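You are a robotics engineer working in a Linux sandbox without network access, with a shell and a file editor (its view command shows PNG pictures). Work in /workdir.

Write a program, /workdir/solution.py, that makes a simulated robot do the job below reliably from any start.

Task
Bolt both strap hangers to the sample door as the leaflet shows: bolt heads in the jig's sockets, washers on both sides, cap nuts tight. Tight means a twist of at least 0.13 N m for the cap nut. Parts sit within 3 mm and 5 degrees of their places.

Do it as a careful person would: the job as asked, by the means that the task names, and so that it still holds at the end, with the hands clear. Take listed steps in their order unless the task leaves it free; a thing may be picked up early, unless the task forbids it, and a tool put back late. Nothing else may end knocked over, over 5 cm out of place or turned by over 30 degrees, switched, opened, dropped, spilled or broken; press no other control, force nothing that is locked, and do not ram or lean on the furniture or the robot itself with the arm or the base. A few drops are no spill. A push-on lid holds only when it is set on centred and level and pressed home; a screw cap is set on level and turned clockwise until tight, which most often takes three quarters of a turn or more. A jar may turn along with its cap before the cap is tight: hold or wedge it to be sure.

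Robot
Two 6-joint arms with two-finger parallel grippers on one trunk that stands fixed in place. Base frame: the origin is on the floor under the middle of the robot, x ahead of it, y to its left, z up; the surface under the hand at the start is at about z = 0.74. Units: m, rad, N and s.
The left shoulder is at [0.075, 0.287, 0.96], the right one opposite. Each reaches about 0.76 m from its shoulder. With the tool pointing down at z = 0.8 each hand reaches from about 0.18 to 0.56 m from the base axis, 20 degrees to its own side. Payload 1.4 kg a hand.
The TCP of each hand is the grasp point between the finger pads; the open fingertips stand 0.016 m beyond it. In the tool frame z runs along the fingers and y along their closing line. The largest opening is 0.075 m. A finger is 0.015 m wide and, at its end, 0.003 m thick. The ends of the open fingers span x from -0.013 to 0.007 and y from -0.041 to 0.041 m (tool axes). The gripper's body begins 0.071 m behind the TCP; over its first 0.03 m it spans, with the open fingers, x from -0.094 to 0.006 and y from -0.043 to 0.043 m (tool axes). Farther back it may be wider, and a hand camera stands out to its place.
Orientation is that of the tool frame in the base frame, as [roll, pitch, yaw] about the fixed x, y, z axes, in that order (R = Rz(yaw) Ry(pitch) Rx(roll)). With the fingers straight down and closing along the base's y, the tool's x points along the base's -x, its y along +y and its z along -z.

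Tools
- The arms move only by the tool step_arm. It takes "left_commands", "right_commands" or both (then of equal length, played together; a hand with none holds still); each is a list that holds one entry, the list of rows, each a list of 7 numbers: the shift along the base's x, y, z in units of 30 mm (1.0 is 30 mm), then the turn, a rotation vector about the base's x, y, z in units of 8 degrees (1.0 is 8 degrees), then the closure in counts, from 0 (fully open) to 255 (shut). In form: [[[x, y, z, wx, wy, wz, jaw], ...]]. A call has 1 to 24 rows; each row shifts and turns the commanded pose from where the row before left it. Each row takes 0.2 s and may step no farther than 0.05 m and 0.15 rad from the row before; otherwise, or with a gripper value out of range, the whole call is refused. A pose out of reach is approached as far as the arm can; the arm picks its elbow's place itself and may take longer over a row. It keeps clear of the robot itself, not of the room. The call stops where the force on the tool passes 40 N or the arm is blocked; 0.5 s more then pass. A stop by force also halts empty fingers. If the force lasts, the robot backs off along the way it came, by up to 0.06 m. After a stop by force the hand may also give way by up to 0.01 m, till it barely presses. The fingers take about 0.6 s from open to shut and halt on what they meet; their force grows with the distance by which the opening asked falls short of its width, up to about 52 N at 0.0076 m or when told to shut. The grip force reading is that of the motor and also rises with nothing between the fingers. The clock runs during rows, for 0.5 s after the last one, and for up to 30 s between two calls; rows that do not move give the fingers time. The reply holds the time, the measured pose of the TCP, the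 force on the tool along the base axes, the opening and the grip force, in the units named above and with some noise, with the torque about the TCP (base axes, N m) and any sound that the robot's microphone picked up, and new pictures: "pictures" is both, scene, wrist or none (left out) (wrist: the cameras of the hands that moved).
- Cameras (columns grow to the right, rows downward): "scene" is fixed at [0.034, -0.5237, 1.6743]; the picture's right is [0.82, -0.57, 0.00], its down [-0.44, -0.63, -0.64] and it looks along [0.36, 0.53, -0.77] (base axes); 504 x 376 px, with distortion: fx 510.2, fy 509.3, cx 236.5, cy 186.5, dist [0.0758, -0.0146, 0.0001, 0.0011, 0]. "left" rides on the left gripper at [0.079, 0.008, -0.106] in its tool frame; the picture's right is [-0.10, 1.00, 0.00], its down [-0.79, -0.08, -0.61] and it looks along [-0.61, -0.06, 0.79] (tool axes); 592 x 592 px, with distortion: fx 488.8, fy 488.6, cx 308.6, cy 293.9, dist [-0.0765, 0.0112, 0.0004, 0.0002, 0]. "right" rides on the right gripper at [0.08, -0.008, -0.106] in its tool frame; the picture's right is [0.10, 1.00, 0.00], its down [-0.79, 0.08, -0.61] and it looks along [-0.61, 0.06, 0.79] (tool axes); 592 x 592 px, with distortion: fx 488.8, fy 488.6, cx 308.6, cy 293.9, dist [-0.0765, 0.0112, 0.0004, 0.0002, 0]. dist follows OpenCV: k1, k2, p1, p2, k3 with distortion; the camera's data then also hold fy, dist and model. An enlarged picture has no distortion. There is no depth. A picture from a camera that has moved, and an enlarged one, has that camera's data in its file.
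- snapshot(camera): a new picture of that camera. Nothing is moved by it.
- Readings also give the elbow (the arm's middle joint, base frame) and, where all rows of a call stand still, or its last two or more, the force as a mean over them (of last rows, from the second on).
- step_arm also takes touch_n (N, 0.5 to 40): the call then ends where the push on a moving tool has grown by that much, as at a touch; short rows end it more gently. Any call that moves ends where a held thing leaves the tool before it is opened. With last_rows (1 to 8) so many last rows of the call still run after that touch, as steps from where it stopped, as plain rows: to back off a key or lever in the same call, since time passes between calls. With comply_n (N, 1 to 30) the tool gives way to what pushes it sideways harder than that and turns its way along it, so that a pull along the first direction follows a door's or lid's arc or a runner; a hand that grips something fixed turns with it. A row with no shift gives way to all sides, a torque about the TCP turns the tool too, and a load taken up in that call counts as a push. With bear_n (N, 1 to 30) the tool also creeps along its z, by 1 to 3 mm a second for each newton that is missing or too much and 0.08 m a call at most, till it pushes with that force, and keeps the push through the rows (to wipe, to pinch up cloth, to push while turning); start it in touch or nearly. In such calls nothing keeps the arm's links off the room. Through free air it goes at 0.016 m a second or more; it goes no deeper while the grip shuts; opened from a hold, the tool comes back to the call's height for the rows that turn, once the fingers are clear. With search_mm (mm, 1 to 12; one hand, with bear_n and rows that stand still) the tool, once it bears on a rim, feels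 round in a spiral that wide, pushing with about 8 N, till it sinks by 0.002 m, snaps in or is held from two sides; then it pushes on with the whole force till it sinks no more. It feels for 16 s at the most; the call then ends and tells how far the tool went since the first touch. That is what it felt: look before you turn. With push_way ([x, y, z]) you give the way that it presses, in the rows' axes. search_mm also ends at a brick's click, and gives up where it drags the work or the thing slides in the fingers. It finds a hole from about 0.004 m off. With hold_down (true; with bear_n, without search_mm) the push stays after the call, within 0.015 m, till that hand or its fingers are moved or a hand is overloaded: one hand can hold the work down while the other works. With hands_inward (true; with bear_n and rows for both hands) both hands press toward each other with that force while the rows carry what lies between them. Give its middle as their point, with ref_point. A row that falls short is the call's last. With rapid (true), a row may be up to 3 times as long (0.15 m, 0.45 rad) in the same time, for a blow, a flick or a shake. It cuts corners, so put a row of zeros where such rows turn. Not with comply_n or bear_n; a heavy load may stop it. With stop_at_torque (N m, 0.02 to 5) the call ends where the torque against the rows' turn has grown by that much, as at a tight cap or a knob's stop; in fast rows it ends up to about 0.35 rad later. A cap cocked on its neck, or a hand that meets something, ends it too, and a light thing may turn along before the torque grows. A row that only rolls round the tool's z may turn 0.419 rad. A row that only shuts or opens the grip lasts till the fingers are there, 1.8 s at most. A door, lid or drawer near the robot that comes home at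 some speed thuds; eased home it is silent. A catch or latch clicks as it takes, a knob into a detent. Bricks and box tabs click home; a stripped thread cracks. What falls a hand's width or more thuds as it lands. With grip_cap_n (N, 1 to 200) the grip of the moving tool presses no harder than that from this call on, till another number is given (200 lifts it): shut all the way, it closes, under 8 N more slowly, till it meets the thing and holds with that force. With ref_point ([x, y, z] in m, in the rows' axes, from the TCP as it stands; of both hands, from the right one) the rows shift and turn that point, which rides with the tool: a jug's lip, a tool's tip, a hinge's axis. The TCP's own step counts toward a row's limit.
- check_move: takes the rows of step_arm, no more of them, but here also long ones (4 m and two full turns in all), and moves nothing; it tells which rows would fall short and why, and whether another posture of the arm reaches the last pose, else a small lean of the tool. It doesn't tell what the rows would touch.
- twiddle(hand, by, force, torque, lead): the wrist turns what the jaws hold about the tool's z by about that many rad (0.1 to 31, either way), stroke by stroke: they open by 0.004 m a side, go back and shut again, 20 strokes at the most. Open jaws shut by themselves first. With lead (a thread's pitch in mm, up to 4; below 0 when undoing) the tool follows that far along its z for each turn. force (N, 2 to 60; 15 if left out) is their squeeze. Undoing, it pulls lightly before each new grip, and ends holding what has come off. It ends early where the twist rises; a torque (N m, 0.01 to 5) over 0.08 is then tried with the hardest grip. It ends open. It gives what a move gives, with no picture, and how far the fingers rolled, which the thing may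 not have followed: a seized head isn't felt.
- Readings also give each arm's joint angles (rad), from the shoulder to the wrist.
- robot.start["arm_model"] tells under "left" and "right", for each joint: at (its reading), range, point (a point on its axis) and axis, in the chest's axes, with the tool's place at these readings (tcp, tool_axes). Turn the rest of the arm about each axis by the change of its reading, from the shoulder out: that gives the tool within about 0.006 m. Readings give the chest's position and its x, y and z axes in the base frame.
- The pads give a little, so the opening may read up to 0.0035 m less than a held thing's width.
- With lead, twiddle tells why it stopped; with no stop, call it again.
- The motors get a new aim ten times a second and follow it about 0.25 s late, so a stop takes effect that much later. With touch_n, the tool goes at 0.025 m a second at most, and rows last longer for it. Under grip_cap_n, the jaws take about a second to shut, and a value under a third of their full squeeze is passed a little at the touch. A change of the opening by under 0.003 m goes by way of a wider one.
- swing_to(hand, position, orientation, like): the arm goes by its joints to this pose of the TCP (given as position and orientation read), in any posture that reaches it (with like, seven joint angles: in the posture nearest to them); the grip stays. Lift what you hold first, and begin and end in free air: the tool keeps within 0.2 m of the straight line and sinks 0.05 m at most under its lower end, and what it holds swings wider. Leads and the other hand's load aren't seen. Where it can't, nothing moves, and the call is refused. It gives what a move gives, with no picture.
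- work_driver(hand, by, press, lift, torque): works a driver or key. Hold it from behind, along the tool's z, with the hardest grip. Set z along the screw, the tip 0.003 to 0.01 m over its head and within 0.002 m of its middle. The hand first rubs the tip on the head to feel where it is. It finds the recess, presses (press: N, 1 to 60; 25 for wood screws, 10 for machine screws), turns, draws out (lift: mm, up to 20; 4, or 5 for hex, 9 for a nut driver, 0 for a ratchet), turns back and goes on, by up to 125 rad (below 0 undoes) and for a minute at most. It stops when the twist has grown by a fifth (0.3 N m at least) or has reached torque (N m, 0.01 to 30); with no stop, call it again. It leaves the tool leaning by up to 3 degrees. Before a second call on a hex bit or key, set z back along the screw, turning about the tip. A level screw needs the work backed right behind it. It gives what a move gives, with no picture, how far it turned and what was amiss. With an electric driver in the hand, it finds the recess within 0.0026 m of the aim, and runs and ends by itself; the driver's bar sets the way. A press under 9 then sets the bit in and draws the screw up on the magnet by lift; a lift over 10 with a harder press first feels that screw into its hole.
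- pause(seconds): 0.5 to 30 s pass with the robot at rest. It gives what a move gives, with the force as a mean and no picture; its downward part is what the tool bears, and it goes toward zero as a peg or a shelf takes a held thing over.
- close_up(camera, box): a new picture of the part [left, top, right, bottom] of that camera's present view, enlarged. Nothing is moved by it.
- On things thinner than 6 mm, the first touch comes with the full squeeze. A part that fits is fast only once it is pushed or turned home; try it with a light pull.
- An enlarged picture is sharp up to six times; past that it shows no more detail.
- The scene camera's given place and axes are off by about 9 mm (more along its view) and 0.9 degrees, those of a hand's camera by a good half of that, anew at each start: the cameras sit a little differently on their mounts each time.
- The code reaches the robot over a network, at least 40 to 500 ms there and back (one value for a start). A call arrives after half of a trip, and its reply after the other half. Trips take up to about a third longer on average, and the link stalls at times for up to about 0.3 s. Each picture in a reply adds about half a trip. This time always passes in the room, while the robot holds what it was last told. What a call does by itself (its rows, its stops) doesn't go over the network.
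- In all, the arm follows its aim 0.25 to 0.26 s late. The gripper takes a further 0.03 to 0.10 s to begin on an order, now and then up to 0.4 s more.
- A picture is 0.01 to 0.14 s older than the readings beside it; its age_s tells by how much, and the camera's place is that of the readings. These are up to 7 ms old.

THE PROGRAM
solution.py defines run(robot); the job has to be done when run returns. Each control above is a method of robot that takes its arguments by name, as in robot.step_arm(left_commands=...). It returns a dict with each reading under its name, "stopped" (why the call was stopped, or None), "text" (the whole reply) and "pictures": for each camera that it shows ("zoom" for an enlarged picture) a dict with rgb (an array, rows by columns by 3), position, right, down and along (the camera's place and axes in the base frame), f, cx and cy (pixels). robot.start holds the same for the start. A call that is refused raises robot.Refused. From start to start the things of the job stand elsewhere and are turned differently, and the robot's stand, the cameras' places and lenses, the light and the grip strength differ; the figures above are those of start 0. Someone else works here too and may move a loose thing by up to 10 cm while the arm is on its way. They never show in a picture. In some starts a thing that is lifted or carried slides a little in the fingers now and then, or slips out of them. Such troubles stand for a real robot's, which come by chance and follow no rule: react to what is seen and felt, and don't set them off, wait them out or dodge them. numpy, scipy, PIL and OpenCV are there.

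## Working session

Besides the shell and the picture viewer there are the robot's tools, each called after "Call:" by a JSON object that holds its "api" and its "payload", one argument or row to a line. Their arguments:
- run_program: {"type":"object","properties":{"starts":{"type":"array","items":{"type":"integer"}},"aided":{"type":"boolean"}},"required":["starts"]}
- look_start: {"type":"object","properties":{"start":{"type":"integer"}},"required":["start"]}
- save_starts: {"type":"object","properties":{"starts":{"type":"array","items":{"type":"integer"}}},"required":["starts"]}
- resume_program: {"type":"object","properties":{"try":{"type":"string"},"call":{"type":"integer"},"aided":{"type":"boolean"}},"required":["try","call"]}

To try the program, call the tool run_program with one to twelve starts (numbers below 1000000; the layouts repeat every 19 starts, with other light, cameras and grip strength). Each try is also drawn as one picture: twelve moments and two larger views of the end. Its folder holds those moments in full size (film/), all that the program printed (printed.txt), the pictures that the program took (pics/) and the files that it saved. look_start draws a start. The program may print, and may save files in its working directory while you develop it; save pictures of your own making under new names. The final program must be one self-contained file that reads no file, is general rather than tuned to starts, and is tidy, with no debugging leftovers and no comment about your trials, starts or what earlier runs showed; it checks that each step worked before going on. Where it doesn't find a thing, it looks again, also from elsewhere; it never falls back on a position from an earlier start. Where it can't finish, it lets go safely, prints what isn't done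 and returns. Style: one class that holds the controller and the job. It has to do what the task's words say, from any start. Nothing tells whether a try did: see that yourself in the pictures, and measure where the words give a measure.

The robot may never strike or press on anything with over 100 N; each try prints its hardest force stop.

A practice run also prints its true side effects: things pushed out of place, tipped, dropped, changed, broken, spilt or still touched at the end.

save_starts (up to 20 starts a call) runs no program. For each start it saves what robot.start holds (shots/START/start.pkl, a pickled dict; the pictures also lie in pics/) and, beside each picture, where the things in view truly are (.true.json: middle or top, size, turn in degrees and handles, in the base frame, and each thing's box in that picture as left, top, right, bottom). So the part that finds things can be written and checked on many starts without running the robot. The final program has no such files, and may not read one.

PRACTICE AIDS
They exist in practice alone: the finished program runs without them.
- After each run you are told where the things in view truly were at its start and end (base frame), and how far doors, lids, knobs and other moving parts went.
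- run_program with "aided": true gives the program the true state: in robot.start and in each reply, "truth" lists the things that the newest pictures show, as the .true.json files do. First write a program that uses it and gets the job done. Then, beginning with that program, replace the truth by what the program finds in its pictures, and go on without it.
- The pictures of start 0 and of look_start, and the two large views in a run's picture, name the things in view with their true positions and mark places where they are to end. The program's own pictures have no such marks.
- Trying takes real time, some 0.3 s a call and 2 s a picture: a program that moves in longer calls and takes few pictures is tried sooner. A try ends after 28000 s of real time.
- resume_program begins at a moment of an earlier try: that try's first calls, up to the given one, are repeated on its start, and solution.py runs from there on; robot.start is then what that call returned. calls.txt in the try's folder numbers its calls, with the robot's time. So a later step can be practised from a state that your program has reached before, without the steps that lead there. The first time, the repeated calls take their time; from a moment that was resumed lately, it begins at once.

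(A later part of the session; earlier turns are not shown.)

```bash
cd /workdir; ls; wc -l src/*.py; cat build.sh; cat src/a_geo.py
```

```text
build.sh
dev
old
pics
runs
shots
solution.py
src
src_017
src_018
src_020
start0
tmp
   406 src/a_geo.py
   235 src/b_model.py
   447 src/c_control.py
   675 src/d_job.py
   150 src/dev.py
    61 src/scenario.py
    52 src/scenario_drop.py
  2026 total
#!/bin/bash
# build.sh [final]
cd /workdir
python - "$1" <<'P'
import sys,re
parts=[open('src/'+n).read().strip('\n') for n in ('a_geo.py','b_model.py','c_control.py','d_job.py')]
s=parts[0]+'\n\n\n'+parts[1]+'\n\n\n'+parts[2]+'\n\n'+parts[3]+'\n'
if sys.argv[1]=='final':
    s=''.join(l for l in s.splitlines(True) if '# DEV' not in l)
else:
    s+='\n\n'+open('src/dev.py').read()
    open('dev/job.py','w').write(s)
open('solution.py','w').write(s)
compile(s,'solution.py','exec'); print(len(s.splitlines()),'lines')
P
"""Bolts two strap hangers to the sample door in the order of the leaflet.

The arms are soft and their readings are off, so the program keeps one running estimate of the
arms' errors and of where each thing is, and corrects it by matching the things' edges in every
picture. Parts are lined up by short pulses of the wrist and lowered by the shoulder alone.
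"""
from collections import Counter
from functools import partial
from types import SimpleNamespace as Record

import cv2
import numpy as np
from scipy.spatial import ConvexHull
from scipy.spatial.transform import Rotation

MM = 0.001
MRAD = 0.001
DEG = np.pi / 180
UP = np.array([0.0, 0.0, 1.0])
ROBOT_PARTS = ("finger", "hand")


# ---------------------------------------------------------------- poses

def turn(vector):
    """Rotation matrix of a rotation vector."""
    return cv2.Rodrigues(np.array(vector, float))[0]


def turn_vector(matrix):
    return Rotation.from_matrix(matrix[:3, :3]).as_rotvec()


def pose(place=(0, 0, 0), rotation=(0, 0, 0)):
    """4x4 pose from a place and a rotation vector or matrix."""
    out = np.eye(4)
    out[:3, :3] = rotation if np.ndim(rotation) == 2 else turn(rotation)
    out[:3, 3] = place
    return out


def flat(x=0.0, y=0.0, z=0.0, yaw=0.0):
    """A level pose."""
    return pose((x, y, z), (0, 0, yaw))


def inverse(T):
    return pose(-T[:3, :3].T @ T[:3, 3], T[:3, :3].T)


def apply(T, points):
    return np.asarray(points, float) @ T[:3, :3].T + T[:3, 3]


def shifted(T, by):
    return pose(T[:3, 3] + by, T[:3, :3])


def raised(T, by):
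    return shifted(T, by * UP)


def difference(goal, T):
    """The shift and the turn, in the outer frame's axes, that bring T to the goal."""
    return np.r_[goal[:3, 3] - T[:3, 3], turn_vector(goal[:3, :3] @ T[:3, :3].T)]


def advanced(T, by):
    return pose(T[:3, 3] + by[:3], turn(by[3:]) @ T[:3, :3])


def yaw_of(T):
    return np.arctan2(T[1, 0] - T[0, 1], T[0, 0] + T[1, 1])


def tilt_of(T):
    return np.arccos(np.clip(T[2, 2], -1, 1))


def wrap(angle, period=2 * np.pi):
    return (angle + period / 2) % period - period / 2


def norm(vectors):
    return np.linalg.norm(vectors, axis=-1)


def twist_map(T):
    """Takes a small motion (shift, turn) in the frame T to the frame that T is given in."""
    x, y, z = T[:3, 3]
    out = np.zeros((6, 6))
    out[:3, :3] = out[3:, 3:] = T[:3, :3]
    out[:3, 3:] = np.array([[0, -z, y], [z, 0, -x], [-y, x, 0]]) @ T[:3, :3]
    return out


def apart(found, distance, count):
    """The best few of (score, pose) pairs whose places lie at least a distance from each other."""
    kept = []
    for score, T in sorted(found, key=lambda pair: -pair[0]):
        if len(kept) < count and all(norm(T[:3, 3] - other[:3, 3]) > distance for _, other in kept):
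            kept.append((score, T))
    return kept


def eased(rows):
    """Shares of a way, one for each row, that start and end softly."""
    return (1 - np.cos(np.linspace(0, np.pi, rows + 1)[1:])) / 2


def spread(across, up, tilt, yaw):
    """Six sizes for a pose, from millimetres and degrees."""
    return np.array([across * MM, across * MM, up * MM, tilt * DEG, tilt * DEG, yaw * DEG])


# ---------------------------------------------------------------- shapes

def solid(corners, colour=None, holes=(), outlined=True):
    """A convex piece of a thing, given by its corners in millimetres, less its convex holes."""
    corners = np.asarray(corners, float) * MM
    hull = ConvexHull(corners)
    edges = []
    for i, others in enumerate(hull.neighbors):
        for k, j in enumerate(others):
            first, second = hull.equations[i, :3], hull.equations[j, :3]
            if j > i and first @ second < 0.9999:
                a, b = corners[np.delete(hull.simplices[i], k)]
                cuts = np.linspace(a, b, int(norm(b - a) / (8 * MM)) * outlined + 2)
                edges += [(p, q, first, second) for p, q in zip(cuts, cuts[1:])]
    edges = np.array(edges)
    middle = (corners.min(0) + corners.max(0)) / 2
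    return Record(corners=corners, colour=colour, holes=holes, outlined=outlined, middle=middle,
                  radius=norm(corners - middle).max(), edges=edges,
                  planes=np.unique(hull.equations.round(7), axis=0),
                  sharp=(edges[:, 2] * edges[:, 3]).sum(1) < 0.75)


def box(xs, ys, zs, *args, **options):
    return solid([(x, y, z) for x in xs for y in ys for z in zs], *args, **options)


def lathe(profile, *args, at=(0, 0), sides=28, **options):
    """An upright round piece from (radius, height) pairs."""
    angles = np.arange(sides) * 2 * np.pi / sides
    grow = 1 + (np.pi / sides) ** 2 / 3
    return solid([(at[0] + grow * r * np.cos(a), at[1] + grow * r * np.sin(a), z)
                  for r, z in profile for a in angles], *args, **options)


def hexagon(profile, *args, at=(0, 0), faces=(), **options):
    """An upright six-sided piece from (width across flats, height) pairs; two flats face along y."""
    corners = [(w / 3 ** 0.5, a, z) for w, z in profile for a in range(0, 360, 60)]
    corners += [(r, a, z) for r, z in faces for a in range(0, 360, 15)]
    return solid([(at[0] + r * np.cos(a * DEG), at[1] + r * np.sin(a * DEG), z) for r, a, z in corners],
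                 *args, **options)


def visible_edges(piece, eye):
    """The two ends of each edge that shows from the eye unless something hides it."""
    facing = np.einsum("eij,ej->ei", piece.edges[:, 2:], eye - piece.edges[:, 0]) > 0
    shown = (facing[:, 0] != facing[:, 1]) | (facing[:, 0] & piece.sharp)
    return np.concatenate([piece.edges[shown, :2]] + [h.edges[h.sharp, :2] for h in piece.holes])


def span(piece, eye, rays, grown=0.0):
    """Where each ray enters and leaves a convex piece, and through which planes."""
    slope = rays @ piece.planes[:, :3].T + 1e-12
    reach = (grown - piece.planes[:, :3] @ eye - piece.planes[:, 3]) / slope
    enter, leave = np.where(slope < 0, reach, -np.inf), np.where(slope > 0, reach, np.inf)
    return enter.max(1), leave.min(1), enter.argmax(1), leave.argmin(1)


def hit(piece, eye, rays):
    """Depth and surface normal where each ray meets a piece."""
    depth, leave, plane, _ = span(piece, eye, rays)
    normal = piece.planes[plane, :3]
    for hole in piece.holes:
        begin, end, _, wall = span(hole, eye, rays, 1e-5)
        inside = (begin <= depth) & (depth < end)
        depth = np.where(inside, end, depth)
        normal[inside] = -hole.planes[wall[inside], :3]
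    return np.where((depth < leave) & (depth > 0), depth, np.inf), normal


def cast(scene, rays):
    """Depth, expected colour and body along each ray; a body has solids and a pose in the camera."""
    depth, owner = np.full(len(rays), np.inf), np.full(len(rays), -1)
    colour = np.full((len(rays), 3), 100.0)
    units = rays / norm(rays)[:, None]
    for index, body in enumerate(scene):
        eye = inverse(body.pose)[:3, 3]
        for piece in body.solids:
            middle = apply(body.pose, piece.middle)
            miss = middle @ middle - np.maximum(units @ middle, 0) ** 2
            near = np.flatnonzero(miss < piece.radius ** 2)
            if len(near):
                reach, normal = hit(piece, eye, rays[near] @ body.pose[:3, :3])
                front = reach < depth[near]
                near, light = near[front], 0.42 + 0.58 * np.maximum(normal[front] @ body.up, 0)
                depth[near], owner[near] = reach[front], index
                colour[near] = np.maximum(np.outer(light, piece.colour), 22)
    return depth, colour, owner


# ---------------------------------------------------------------- pictures

def read_picture(data):
    """A picture without distortion, with its pinhole model and the camera's pose as read."""
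    focal = np.array([data["f"], data.get("fy", data["f"])], float)
    centre = np.array([data["cx"], data["cy"]], float) - 0.5
    rgb = np.ascontiguousarray(data["rgb"]).astype(np.float32)
    if data.get("dist") is not None:
        K = np.diag([*focal, 1.0])
        K[:2, 2] = centre
        maps = cv2.initUndistortRectifyMap(K, np.asarray(data["dist"], float), None, K,
                                           rgb.shape[1::-1], cv2.CV_32FC1)
        rgb = np.maximum(cv2.remap(rgb, *maps, cv2.INTER_CUBIC, borderMode=cv2.BORDER_REPLICATE), 0)
    u, _, v = np.linalg.svd(np.array([data["right"], data["down"], data["along"]], float).T)
    return Record(rgb=rgb, focal=focal, centre=centre, size=np.array(rgb.shape[1::-1]),
                  read=pose(data["position"], u @ v))


def project(picture, points):
    points = np.asarray(points, float)
    return points[..., :2] / np.maximum(points[..., 2:], 1e-3) * picture.focal + picture.centre


def rays_through(picture, pixels):
    return np.c_[(pixels - picture.centre) / picture.focal, np.ones(len(pixels))]


def in_frame(picture, pixels, margin=4):
    return ((pixels > margin) & (pixels < picture.size - 1 - margin)).all(-1)


def sample(image, pixels):
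    """The image's values at a 2D array of pixel positions."""
    return cv2.remap(image, np.asarray(pixels, np.float32), None, cv2.INTER_LINEAR,
                     borderMode=cv2.BORDER_REPLICATE)


def contrast(first, second):
    return 2 * (second - first) / (first + second + 12)


def warmth(colour):
    return np.log((colour[..., 0] + 12) / (colour[..., 2] + 12))


def subset(record, chosen):
    return Record(**{name: value[chosen] for name, value in vars(record).items()})


def edge_points(picture, piece, T, spacing=5.0, most=200):
    """Evenly spaced points on a piece's edges, in the camera's frame, and the edges' directions."""
    ends = apply(T, visible_edges(piece, inverse(T)[:3, 3]))
    pixels = project(picture, ends)
    shown = (ends[..., 2] > 0.03).all(1) & in_frame(picture, pixels).any(1)
    ends, run = ends[shown], pixels[shown, 1] - pixels[shown, 0]
    length = norm(run) + 1e-9
    total = np.cumsum(length)
    step = max(spacing, length.sum() / most)
    marks = np.arange(step / 2, length.sum() - 1e-6, step)
    edge = np.searchsorted(total, marks)
    rest = ((total[edge] - marks) / length[edge])[:, None]
    return ends[edge, 0] * rest + ends[edge, 1] * (1 - rest), run[edge] / length[edge, None]


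def outline(picture, scene):
    """Points on the edges that a picture should show, with the step in colour across each."""
    points, along, owner = [np.zeros((0, 3))], [np.zeros((0, 2))], [np.zeros(0, int)]
    for index, body in enumerate(scene):
        for piece in body.solids:
            if body.outlined and piece.outlined:
                found, way = edge_points(picture, piece, body.pose)
                points.append(found)
                along.append(way)
                owner.append(np.full(len(found), index))
    points, along, owner = map(np.concatenate, (points, along, owner))
    pixels, across = project(picture, points), along[:, ::-1] * (-1, 1)
    scale = picture.focal[0] * MM / points[:, 2]
    aside = across * np.maximum(1.8, 0.3 * scale)[:, None]
    depth, colour, met = cast(scene, rays_through(picture, np.r_[pixels, pixels - aside, pixels + aside]))
    depth, colour, met = depth.reshape(3, -1), colour.reshape(3, -1, 3), met.reshape(3, -1)
    step = contrast(colour[1], colour[2])
    by_robot = np.array([body.kind in ROBOT_PARTS for body in scene] + [False])[met[1:]].any(0)
    murky = by_robot & (colour[1:].max((0, 2)) < 65)
    x, y = (points[:, :2] / points[:, 2:]).T
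    near, zero = 1 / points[:, 2], np.zeros(len(points))
    motion = np.stack([np.stack([near, zero, -x * near, -x * y, 1 + x * x, -y], 1) * picture.focal[0],
                       np.stack([zero, near, -y * near, -1 - y * y, x * y, x], 1) * picture.focal[1]], 1)
    marks = Record(points=points, pixels=pixels, along=along, across=across, owner=owner, step=step,
                   warming=np.trunc(np.clip((warmth(colour[2]) - warmth(colour[1])) / 0.2, -1, 1)),
                   scale=scale, motion=motion)
    return subset(marks, (depth[0] > points[:, 2] - 0.4 * MM) & (norm(step) > 0.45) & ~murky
                  & in_frame(picture, pixels))


def edge_candidates(picture, marks, reach, count=4):
    """Offsets and strengths of the best matching edges on each mark's normal.

    Black parts may shine as brightly as the wood beside them, so the step in warmth counts too.
    """
    offsets = np.arange(-reach - 3, reach + 4)
    line = marks.pixels[:, None] + marks.across[:, None] * offsets[:, None]
    profile = sum(sample(picture.rgb, line + marks.along[:, None] * k) for k in range(-2, 3)) / 5
    before = (profile[:, :-4] + 2 * profile[:, 1:-3]) / 3
    after = (2 * profile[:, 3:-1] + profile[:, 4:]) / 3
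    by_step = np.einsum("nkc,nc->nk", contrast(before, after), marks.step / (0.6 * norm(marks.step)[:, None] ** 2))
    warming = (warmth(after[:, 2:]) - warmth(before[:, :-2])) * marks.warming[:, None]
    strength = np.maximum(by_step[:, 1:-1], 0) + np.clip(6 * (warming - 0.05), 0, 0.55)
    slope = norm(after - before)
    left, middle, right = slope[:, :-2], slope[:, 1:-1], slope[:, 2:]
    strength = np.where((middle >= left) & (middle > right) & (strength > 0.2), strength, 0)
    place = offsets[3:-3] + 0.5 * (right - left) / np.maximum(2 * middle - left - right, 1e-3)
    best = np.argsort(-strength, axis=1)[:, :count]
    return np.take_along_axis(place, best, 1), np.minimum(np.take_along_axis(strength, best, 1), 1)


def rough_match(picture, marks, covariance, slack):
    """The likely motion, of about slack pixels at most, that lays the marks best on edges."""
    random = np.random.default_rng(0)
    marks = subset(marks, random.permutation(len(marks.pixels))[:140])
    effect = np.einsum("nai,naj->ij", marks.motion, marks.motion) / len(marks.pixels)
    covariance = np.linalg.solve(np.eye(6) + covariance @ effect / slack ** 2, covariance)
    modes = np.sqrt(np.abs(np.linalg.eigvals(covariance @ effect)))
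    if modes.max() < 2.5:
        return np.zeros(6)
    expected = marks.step / norm(marks.step)[:, None] ** 2 + np.outer(marks.warming, (1.2, 0, -1.2))
    weights = [(marks.across[:, k, None] * expected).astype(np.float32) for k in (0, 1)]
    levels = [np.log(picture.rgb + 6)]
    while len(levels) < 3 and modes.max() > 2 ** (len(levels) + 1):
        levels.append(cv2.pyrDown(levels[-1]))

    def draw(matrix, count):
        return random.multivariate_normal(np.zeros(6), (matrix + matrix.T) / 2, count,
                                          method="eigh", check_valid="ignore")

    tries = draw(1.5 * covariance, int(min(4000, 60 * np.prod(1 + modes / 2 ** len(levels)))))
    for level in reversed(range(len(levels))):
        smooth = cv2.GaussianBlur(levels[level], (0, 0), 2)
        slopes = [cv2.Sobel(smooth, -1, 1 - k, k, scale=5 / 8) for k in (0, 1)]
        local = np.linalg.solve(np.eye(6) + covariance @ effect / (1.2 * 2 ** level) ** 2, covariance) / 2
        for _ in range(3):
            moves = (tries @ marks.motion.reshape(-1, 6).T).reshape(len(tries), -1, 2)
            pixels = ((marks.pixels + moves) / 2 ** level).astype(np.float32)
            answer = sum(np.einsum("knc,nc->kn", sample(s, pixels), w) for s, w in zip(slopes, weights))
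            best = tries[np.argsort(-np.clip(answer, -0.1, 0.5).mean(1))[:16]]
            tries = np.r_[best, best[random.integers(0, 16, 250)] + draw(local, 250)]
    return best[0]


def fine_match(marks, offsets, strengths, covariance, present, widths):
    """Fits the bodies' motions to the candidate edges, ever less willing to heed distant ones.

    Gives the pull on the motions, the information about them and each mark's weight.
    """
    rows = np.arange(len(offsets))
    effect = np.zeros((len(rows), len(present) // 6, 6))
    effect[rows, marks.owner] = np.einsum("na,nai->ni", marks.across, marks.motion)
    effect = effect.reshape(len(rows), -1)
    offsets, motion = offsets + (effect @ present)[:, None], present
    for width in widths:
        width = np.hypot(width, 0.08 * marks.scale)
        fits = strengths ** 2 * np.exp(-0.5 * ((offsets - (effect @ motion)[:, None]) / width[:, None]) ** 2)
        weights = fits.max(1) / (fits.max(1) + 0.1)
        weighted = effect.T * weights / width ** 2
        information = weighted @ effect
        pull = np.linalg.solve(np.eye(len(present)) + information @ covariance,
                               weighted @ offsets[rows, fits.argmax(1)])
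        motion = covariance @ pull
    return pull, information, weights


def match_limits(picture, points):
    """Covariance of the error that blur, light and an inexact model leave in a body's match."""
    middle = points.mean(0)
    distance, size = norm(middle), np.sqrt(points.var(0).sum()) + MM
    blur = 0.25 * distance / picture.focal[0] + 0.03 * MM
    facing = twist_map(pose(middle, np.cross(UP, middle) / distance))
    vague = blur / size * (0.5 + 20 * MM / size)
    spreads = np.r_[[2 * blur + 0.002 * size] * 2, distance * (vague + 0.001), [2 * vague + 0.001] * 3]
    return facing * spreads ** 2 @ facing.T


def relief(rgb, valid, width):
    """Brightness and warmth of colour, each less its local mean."""
    logs = np.log(rgb + 6)
    mask = valid.astype(np.float32)[..., None]
    features = np.dstack([logs.mean(2), 1.5 * (logs[..., 0] - logs[..., 2])]).astype(np.float32) * mask
    weight = cv2.GaussianBlur(mask, (0, 0), width)[..., None] + 1e-6
    return (features - cv2.GaussianBlur(features, (0, 0), width) / weight) * mask


def likeness(image, valid, pattern):
    """How well the pattern fits when it is centred on each pixel of the image."""
    def slide(values, kernel):
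        return cv2.filter2D(values.astype(np.float32), -1, kernel, borderType=cv2.BORDER_CONSTANT)

    energy = (pattern ** 2).sum(2)
    area = cv2.dilate((energy > 0.01).astype(np.float32), np.ones((5, 5)))
    product = sum(slide(image[..., k], pattern[..., k]) for k in (0, 1))
    shown = np.maximum(slide(valid, energy), 0.6 * energy.sum())
    return product / np.sqrt(shown * (np.abs(slide((image ** 2).sum(2), area)) + 0.1 * energy.sum()))
```

```bash
cd /workdir; cat src/b_model.py
```

```text
# ---------------------------------------------------------------- the things, in millimetres

BLACK, BRASS, GREY = (26, 24, 26), (135, 98, 20), (112, 112, 116)
WOOD, DARK_WOOD, BENCH = (180, 146, 105), (58, 47, 42), (135, 115, 90)
GRIPPER, SHADE, STRAP = (45, 40, 36), (28, 26, 24), (48, 47, 50)
TABLE_Z = 0.74
SOCKETS = [(30, -100), (-30, -100), (30, 100), (-30, 100)]
COLUMNS = (72, 24, -24, -72)
PEGS = [(x, y) for x in (25, -30) for y in COLUMNS]
ON_BOARD = ([("bolt", (85, y, 8)) for y in COLUMNS] + [("washer", (x, y, 21)) for x, y in PEGS]
            + [("nut", (-85, y, 12)) for y in COLUMNS])
HANDLE_POSTS = [(-68, 0), (68, 0)]
AXLE = (110.3, 0)
DOME = [(8.1, 12.3)] + [(8.1 * np.cos(a), 12.6 + 7.7 * np.sin(a)) for a in np.arange(0, 90, 16) * DEG]

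SHAPES = {
    "table": [box((-2000, 2000), (-2000, 2000), (-50, 0), BENCH, outlined=False)],
    "jig": [box((-144.8, 134.8), (-134.8, 134.8), (0, 10.9), GREY),
            box((-134.9, -115.3), (-119.9, 119.9), (12, 16), WOOD),
            *[box((92.5, 127.9), (y - 17.8, y + 17.8), (12, 22), WOOD) for y in (-100, 100)],
            *[lathe([(12.4, 12), (12.4, 22.9)], BRASS, at=at,
                    holes=[hexagon([(15.1, 21.85), (17.2, 22.9)], at=at),
                           hexagon([(15.1, 17.9), (15.1, 21.85)], at=at)]) for at in SOCKETS]],
    "board": [box((-110, 110), (-95, 95), (0, 12), WOOD,
                  holes=[lathe([(9, 8), (9, 12)], at=(85, y)) for y in COLUMNS]),
              *[lathe([(13.5, 12), (8, 21)], SHADE, at=at, sides=12, outlined=False) for at in PEGS],
              *[lathe([(3.5, 21), (3.5, 24)], WOOD, at=at, sides=12, outlined=False) for at in PEGS]],
    "bolt": [hexagon([(14.3, 0.9), (14.3, 4.9)], BLACK, faces=[(7.14, 0), (7.14, 5.8)]),
             lathe([(4.62, 5.8), (4.45, 42.5), (2.45, 43.55), (0.3, 44)], BLACK)],
    **{name: [lathe([(12.44, 0), (12.44, 2.5)], colour, holes=[lathe([(5.26, 0), (5.26, 2.5)])])]
       for name, colour in (("washer", BLACK), ("washer on a strap", STRAP))},
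    "nut": [hexagon([(17.47, 0.95), (17.47, 11.2)], BLACK, faces=[(8.7, 0), (8.7, 12.3)]),
            lathe(DOME, BLACK, sides=20)],
    "door": [box((-100, 100), (-130, 130), (0, 27.5), DARK_WOOD,
                 holes=[box((-50, 50), (-70, 70), (17.5, 27.5)),
                        *[lathe([(5.66, 0), (5.66, 27.5)], at=(x + 45, y)) for x, y in SOCKETS]]),
             box((-79.5, 79.5), (-6.1, 6.1), (47.8, 59.5), (40, 40, 40)),
             *[lathe([(5.8, 27.5), (5.8, 47.8)], BLACK, at=at) for at in HANDLE_POSTS]],
    "hanger": [box((-50, 126), (-16.1, 16.1), (0, 4.35), STRAP,
                   holes=[lathe([(5.55, 0), (5.55, 4.35)], at=(x, 0)) for x in (-30, 30)]),
               lathe([(27.9, -22), (27.9, -18.5)], BLACK, at=AXLE, sides=40),
               lathe([(21, -18.5), (21, -8.5)], BLACK, at=AXLE, outlined=False),
               lathe([(27.9, -8.5), (27.9, -5.5)], STRAP, at=AXLE, sides=40),
               hexagon([(13.4, 4.35), (13.4, 10.6)], STRAP, at=AXLE)],
    "shadow": [box((-50, 126), (-17, 17), (0, 0.1), SHADE, outlined=False)],
}
FACE_HEIGHTS = {"jig": 12, "board": 20, "door": 27.5, "hanger": 22, "bolt": 4, "washer": 2, "nut": 10}
# The heights of the faces on which something may come to lie.
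SHELVES = {"table": (0,), "jig": (12,), "board": (12, 21), "door": (17.5, 27.5)}
# The heavy things' weights and centres.
LOADS = {"door": (5.5, np.array([0, 0, 18]) * MM), "hanger": (5.2, np.array([82, 0, -7]) * MM)}
SMALL_PARTS, SIX_SIDED = ("bolt", "washer", "nut"), ("bolt", "nut")
NO_LOAD = (0.0, np.zeros(3))
# A hanger stands level on its wheel, or tips over onto its end.
ON_WHEEL = flat(z=22 * MM)
ON_END = pose((-50 * MM, 0, 0), (0, -9.4 * DEG, 0)) @ flat(50 * MM)
# The ways in which things rest, each with the turns, in degrees, at which it is searched for.
NEAR_TURNS, SIXTH_TURN, FULL_TURN = range(-48, 49, 4), range(0, 60, 15), range(0, 360, 15)
RESTS = {**{kind: [(flat(), NEAR_TURNS)] for kind in ("jig", "board", "door")},
         "hanger": [(ON_WHEEL, NEAR_TURNS), (ON_END, NEAR_TURNS)],
         "washer": [(flat(), [0])],
         **{kind: [(flat(), SIXTH_TURN), (pose(np.array(foot) * MM, (0, tilt * DEG, 0)) @ flat(yaw=30 * DEG), FULL_TURN)]
            for kind, foot, tilt in (("bolt", (-22, 0, 7.4), 94), ("nut", (-10, 0, 8.7), 90))}}


def bodies(view, placed, outlined=0):
    """Things at poses as a camera has them, the first ones outlined, and the hangers' shadows."""
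    def body(solids, T, **marks):
        return Record(solids=solids, pose=view @ T, up=T[2, :3], **marks)

    def shape(thing, T):
        on_strap = thing.kind == "washer" and not thing.holder and T[2, 3] > TABLE_Z + DOOR_TOP
        return SHAPES["washer on a strap"] if on_strap else thing.solids

    return ([body(shape(thing, T), T, outlined=index < outlined, kind=thing.kind)
             for index, (thing, T) in enumerate(placed)]
            + [body(SHAPES["shadow"], flat(*T[:2, 3], TABLE_Z, yaw_of(T)), outlined=False, kind="shadow")
               for thing, T in placed if thing.kind == "hanger"])


# ---------------------------------------------------------------- the arms

def finger(side):
    """A finger in the tool's frame with its pad at y = 0, from (z, farthest x, thickness) cuts."""
    cuts = [(16, -5.5, 2.7), (-12, -26.4, 7.7), (-35, -48, 21), (-58, -94, 32)]
    return [solid([(x, y, z) for z, far, thick in pair for x in (7, far) for y in (0, side * thick)],
                  GRIPPER, outlined=pair[0] == cuts[0]) for pair in zip(cuts, cuts[1:])]


HAND = [box((-94, 9), (-70, 70), (-100, -60), GRIPPER, outlined=False),
        box((-90, -10), (-36, 36), (-200, -100), GRIPPER, outlined=False)]
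WIDE_OPEN = 75 * MM
# The corner of the pads that is lowest when the hand leans out.
FINGERTIP = np.array([7, 0, 16]) * MM
# The units of a row of step_arm, and the grain to which the robot rounds a row.
ROW_UNITS, ROW_GRAIN = np.repeat([30 * MM, 8 * DEG], 3), np.repeat([0.1 * MM, 0.01 * DEG], 3)
# The tool with its fingertips at the origin, pointing along -y and closing along z.
SIDEWAYS = pose((0, 16 * MM, 0), np.array([[-1, 0, 0], [0, 0, -1], [0, -1, 0.0]]))
TOOL_DOWN = np.diag([-1.0, 1.0, -1.0])

AXES = np.eye(3)[[2, 1, 1, 1, 0, 2]]
LINKS = np.array([(20, 0, 0), (0, 0, 264), (-60, 0, 245), (0, 0, 74), (0, 0, 0), (44, 0, 166.3)]) * MM
LINK_WEIGHTS = np.array([0, 13.7, 9.8, 4.4, 3.4, 6.4])
LINK_CENTRES = np.array([(0, 0, 0), (0, 0, 130), (-50, 0, 120), (0, 0, 60), (0, 0, 10), (10, 0, 70)]) * MM
LOWEST = np.array([-2.4, -1.45, 0.40, -1.50, -1.50, -2.02])
HIGHEST = np.array([2.4, 2.0, 2.95, 1.50, 1.50, 2.02])
STIFFNESS = np.array([80.0, 80.0, 80.0, 10.0, 10.0, 10.0])

# How far a joint's aim has to lead it before it moves: alone, and for each N m that it carries.
LEAD = np.array([8.5, 6.2, 7.2, 10, 11.5, 11.5]) * MRAD
LEAD_PER_LOAD = np.array([0, 1.8, 1.55, 12, 12, 12]) * MRAD
DROOP_PER_LOAD = np.array([0, 0.3, 0.7, 1, 3, 3]) * MRAD
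# A pulse of one row moves a joint by PULSE_GAIN times what it has beyond its lead and PULSE_START.
PULSE_START = np.array([7, 14, 8, 3.5, 6, 4]) * MRAD
PULSE_GAIN = np.array([0.44, 0.7, 0.75, 0.5, 0.42, 0.4])
PULSE_SCATTER = np.array([1.5, 2.2, 3.5, 1.0, 0.8, 1.0]) * MRAD
BACKLASH = np.array([2.3, 0, 0, 0, 1.1, 1.0]) * MRAD

# The errors of an arm's readings that are estimated, with their first values and spreads.
OFFSET, PLAY, SAG, BASE, WRIST, DRIFT = (slice(6 * k, 6 * k + 6) for k in range(6))
USUAL_SAG = np.array([0, 1, 0.5, 9, 12, 0]) * MRAD
ERROR_SPREADS = np.r_[np.array([12, 12, 15, 45, 45, 45]) * MRAD,
                      np.array([1.6, 0.4, 0.4, 0.7, 1.2, 1.2]) * MRAD,
                      np.array([0.01, 0.6, 1, 4, 8, 3]) * MRAD,
                      spread(5, 4, 0.6, 0.2), spread(1.5, 1.5, 0.2, 0.1), spread(0.3, 0.3, 0.12, 0.12)]


def chain(base, joints):
    """The tool's pose and each joint's frame."""
    frames, T = [], base
    for axis, angle, link in zip(AXES, joints, LINKS):
        T = T @ pose(rotation=axis * angle)
        frames.append(T)
        T = shifted(T, T[:3, :3] @ link)
    return T, np.array(frames)


def jacobian(frames, point):
    """Shift of a point that rides on the tool, and the tool's turn, for a turn of each joint."""
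    axes = np.einsum("jab,jb->ja", frames[:, :3, :3], AXES)
    return np.c_[np.cross(axes, point - frames[:, :3, 3]), axes].T


def gravity_torques(base, joints, load):
    """What the arm's own weight and a load in its hand put on each joint."""
    tool, frames = chain(base, joints)
    centres = np.einsum("jab,jb->ja", frames[:, :3, :3], LINK_CENTRES) + frames[:, :3, 3]
    weights = np.cumsum(LINK_WEIGHTS[::-1])[::-1]
    middles = np.cumsum((centres * LINK_WEIGHTS[:, None])[::-1], 0)[::-1] / weights[:, None]
    return -jacobian(frames, middles)[2] * weights - jacobian(frames, apply(tool, load[1]))[2] * load[0]


def joint_step(tool, frames, goal):
    """The turn of the joints that brings the tool nearer to a goal."""
    weights = np.array([1, 1, 1, 0.25, 0.25, 0.25])
    effect = jacobian(frames, tool[:3, 3]) * weights[:, None]
    step = np.linalg.solve(effect.T @ effect + 1e-5 * np.eye(6), effect.T @ (weights * difference(goal, tool)))
    return step / max(1, np.abs(step).max() / 0.3)


def refined(base, joints, read, turn_noise):
    """Joint angles, which read coarsely, improved by a reading of the tool's pose."""
    tool, frames = chain(base, joints)
    weights = 0.7 * MRAD / np.repeat([0.25 * MM, turn_noise], 3)
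    effect = jacobian(frames, tool[:3, 3]) * weights[:, None]
    return joints + np.linalg.solve(effect.T @ effect + np.eye(6), effect.T @ (weights * difference(read, tool)))


def cheapest_turns(effect, miss):
    """The turns of as few joints as pay, each turn being uncertain, that take out a miss."""
    best, least = np.zeros(6), np.inf
    for choice in range(1, 64):
        used = np.flatnonzero(choice >> np.arange(6) & 1)
        part = effect[:, used]
        power = (part ** 2).sum(0)
        turns = np.linalg.solve(part.T @ part + np.diag(0.02 * power), part.T @ miss)
        cost = ((miss - part @ turns) ** 2).sum() + power @ (PULSE_SCATTER[used] ** 2 + 0.02 * turns ** 2)
        if cost < least:
            best, least = np.zeros(6), cost
            best[used] = turns
    return best


def ramp(sizes):
    """By how much the aims lead, row by row and beyond friction, to start joints off and turn them so far."""
    kick = PULSE_START + 4 * MRAD
    return [np.maximum(0.3 * sizes, kick), np.clip(kick, 0.7 * sizes, sizes), sizes, sizes]


def heading_of(tool):
    """The way in which a hand leans out, or would."""
    return np.arctan2(-tool[0, 1], tool[1, 1])


def lean_of(tool):
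    return np.arctan2(-tool[2, 0], -tool[2, 2])


def grip_pose(point, yaw, lean):
    """The tool, leaning out along yaw, with the lowest corner of its pads just short of a point."""
    rotation = turn((0, 0, yaw)) @ turn((0, -lean, 0)) @ TOOL_DOWN
    corner = np.asarray(point) - 2 * MM * np.array([np.cos(yaw), np.sin(yaw), 0])
    return pose(corner - rotation @ FINGERTIP, rotation)


# ---------------------------------------------------------------- the plan

TRAVEL_Z, VIEW_Z = 0.87, 0.97
# Low over the bench, a hand's camera has to stay ahead of the trunk; it trails the fingertips by so much or more.
CLEAR_OF_TRUNK, CAMERA_TRAIL = 0.207, 0.105
# Free places on the bench, in the jig's frame, where a part can wait.
LAY_BY = flat(-0.218, -0.025)
LARGE_LAY_BYS = {"door": flat(-0.10, 0.29), "hanger": flat(-0.273, -0.065, 0, 55 * DEG) @ ON_WHEEL}
# Where to look for a thing, from where it is thought to be.
ASIDES = np.array([(0, 0), (0, -0.08), (0, 0.08), (-0.08, 0), (0.08, 0)])
# The thread's pitch, and how far a nut runs down it freely.
PITCH, FREE_RUN = 1.59 * MM, 8.83 * MM
# The twist, in N m, to which nuts are tightened: the reading holds up to 0.17 of the joints' friction.
TIGHT = 0.42
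# For each kind of thing: its width in the jaws, and the height of the pads' lowest corner on it.
GRIP_WIDTHS = {"bolt": 8.9 * MM, "washer": 24.9 * MM, "nut": 17.5 * MM, "door": 12.2 * MM, "hanger": 32.2 * MM}
GRIP_POINTS = {"bolt": (0, 0, 27), "washer": (0, 0, -2.5), "nut": (0, 0, 3), "door": (0, 0, 42), "hanger": (61, 0, -3.5)}
# Heights in the jig.
SOCKET_FLOOR, SOCKET_RIM, HEAD_TOP, BOLT_TIP = 17.9 * MM, 22.9 * MM, 23.6 * MM, 61.9 * MM
DOOR_SEAT, DOOR_TOP, STRAP_TOP, WASHER_TOP = 16.2 * MM, 44.2 * MM, 48.6 * MM, 51.1 * MM


def on_bolts(height):
    return [flat(x * MM, y * MM, height) for x, y in SOCKETS]


# The leaflet's steps: what is fitted, and its places in the jig.
STEPS = [("bolt", on_bolts(SOCKET_FLOOR)), ("washer", on_bolts(HEAD_TOP)), ("door", [flat(-45 * MM, 0, DOOR_SEAT)]),
         ("hanger", [flat(0, y * MM, DOOR_TOP) for y in (-100, 100)]),
         ("washer", on_bolts(STRAP_TOP)), ("nut", on_bolts(WASHER_TOP))]
```

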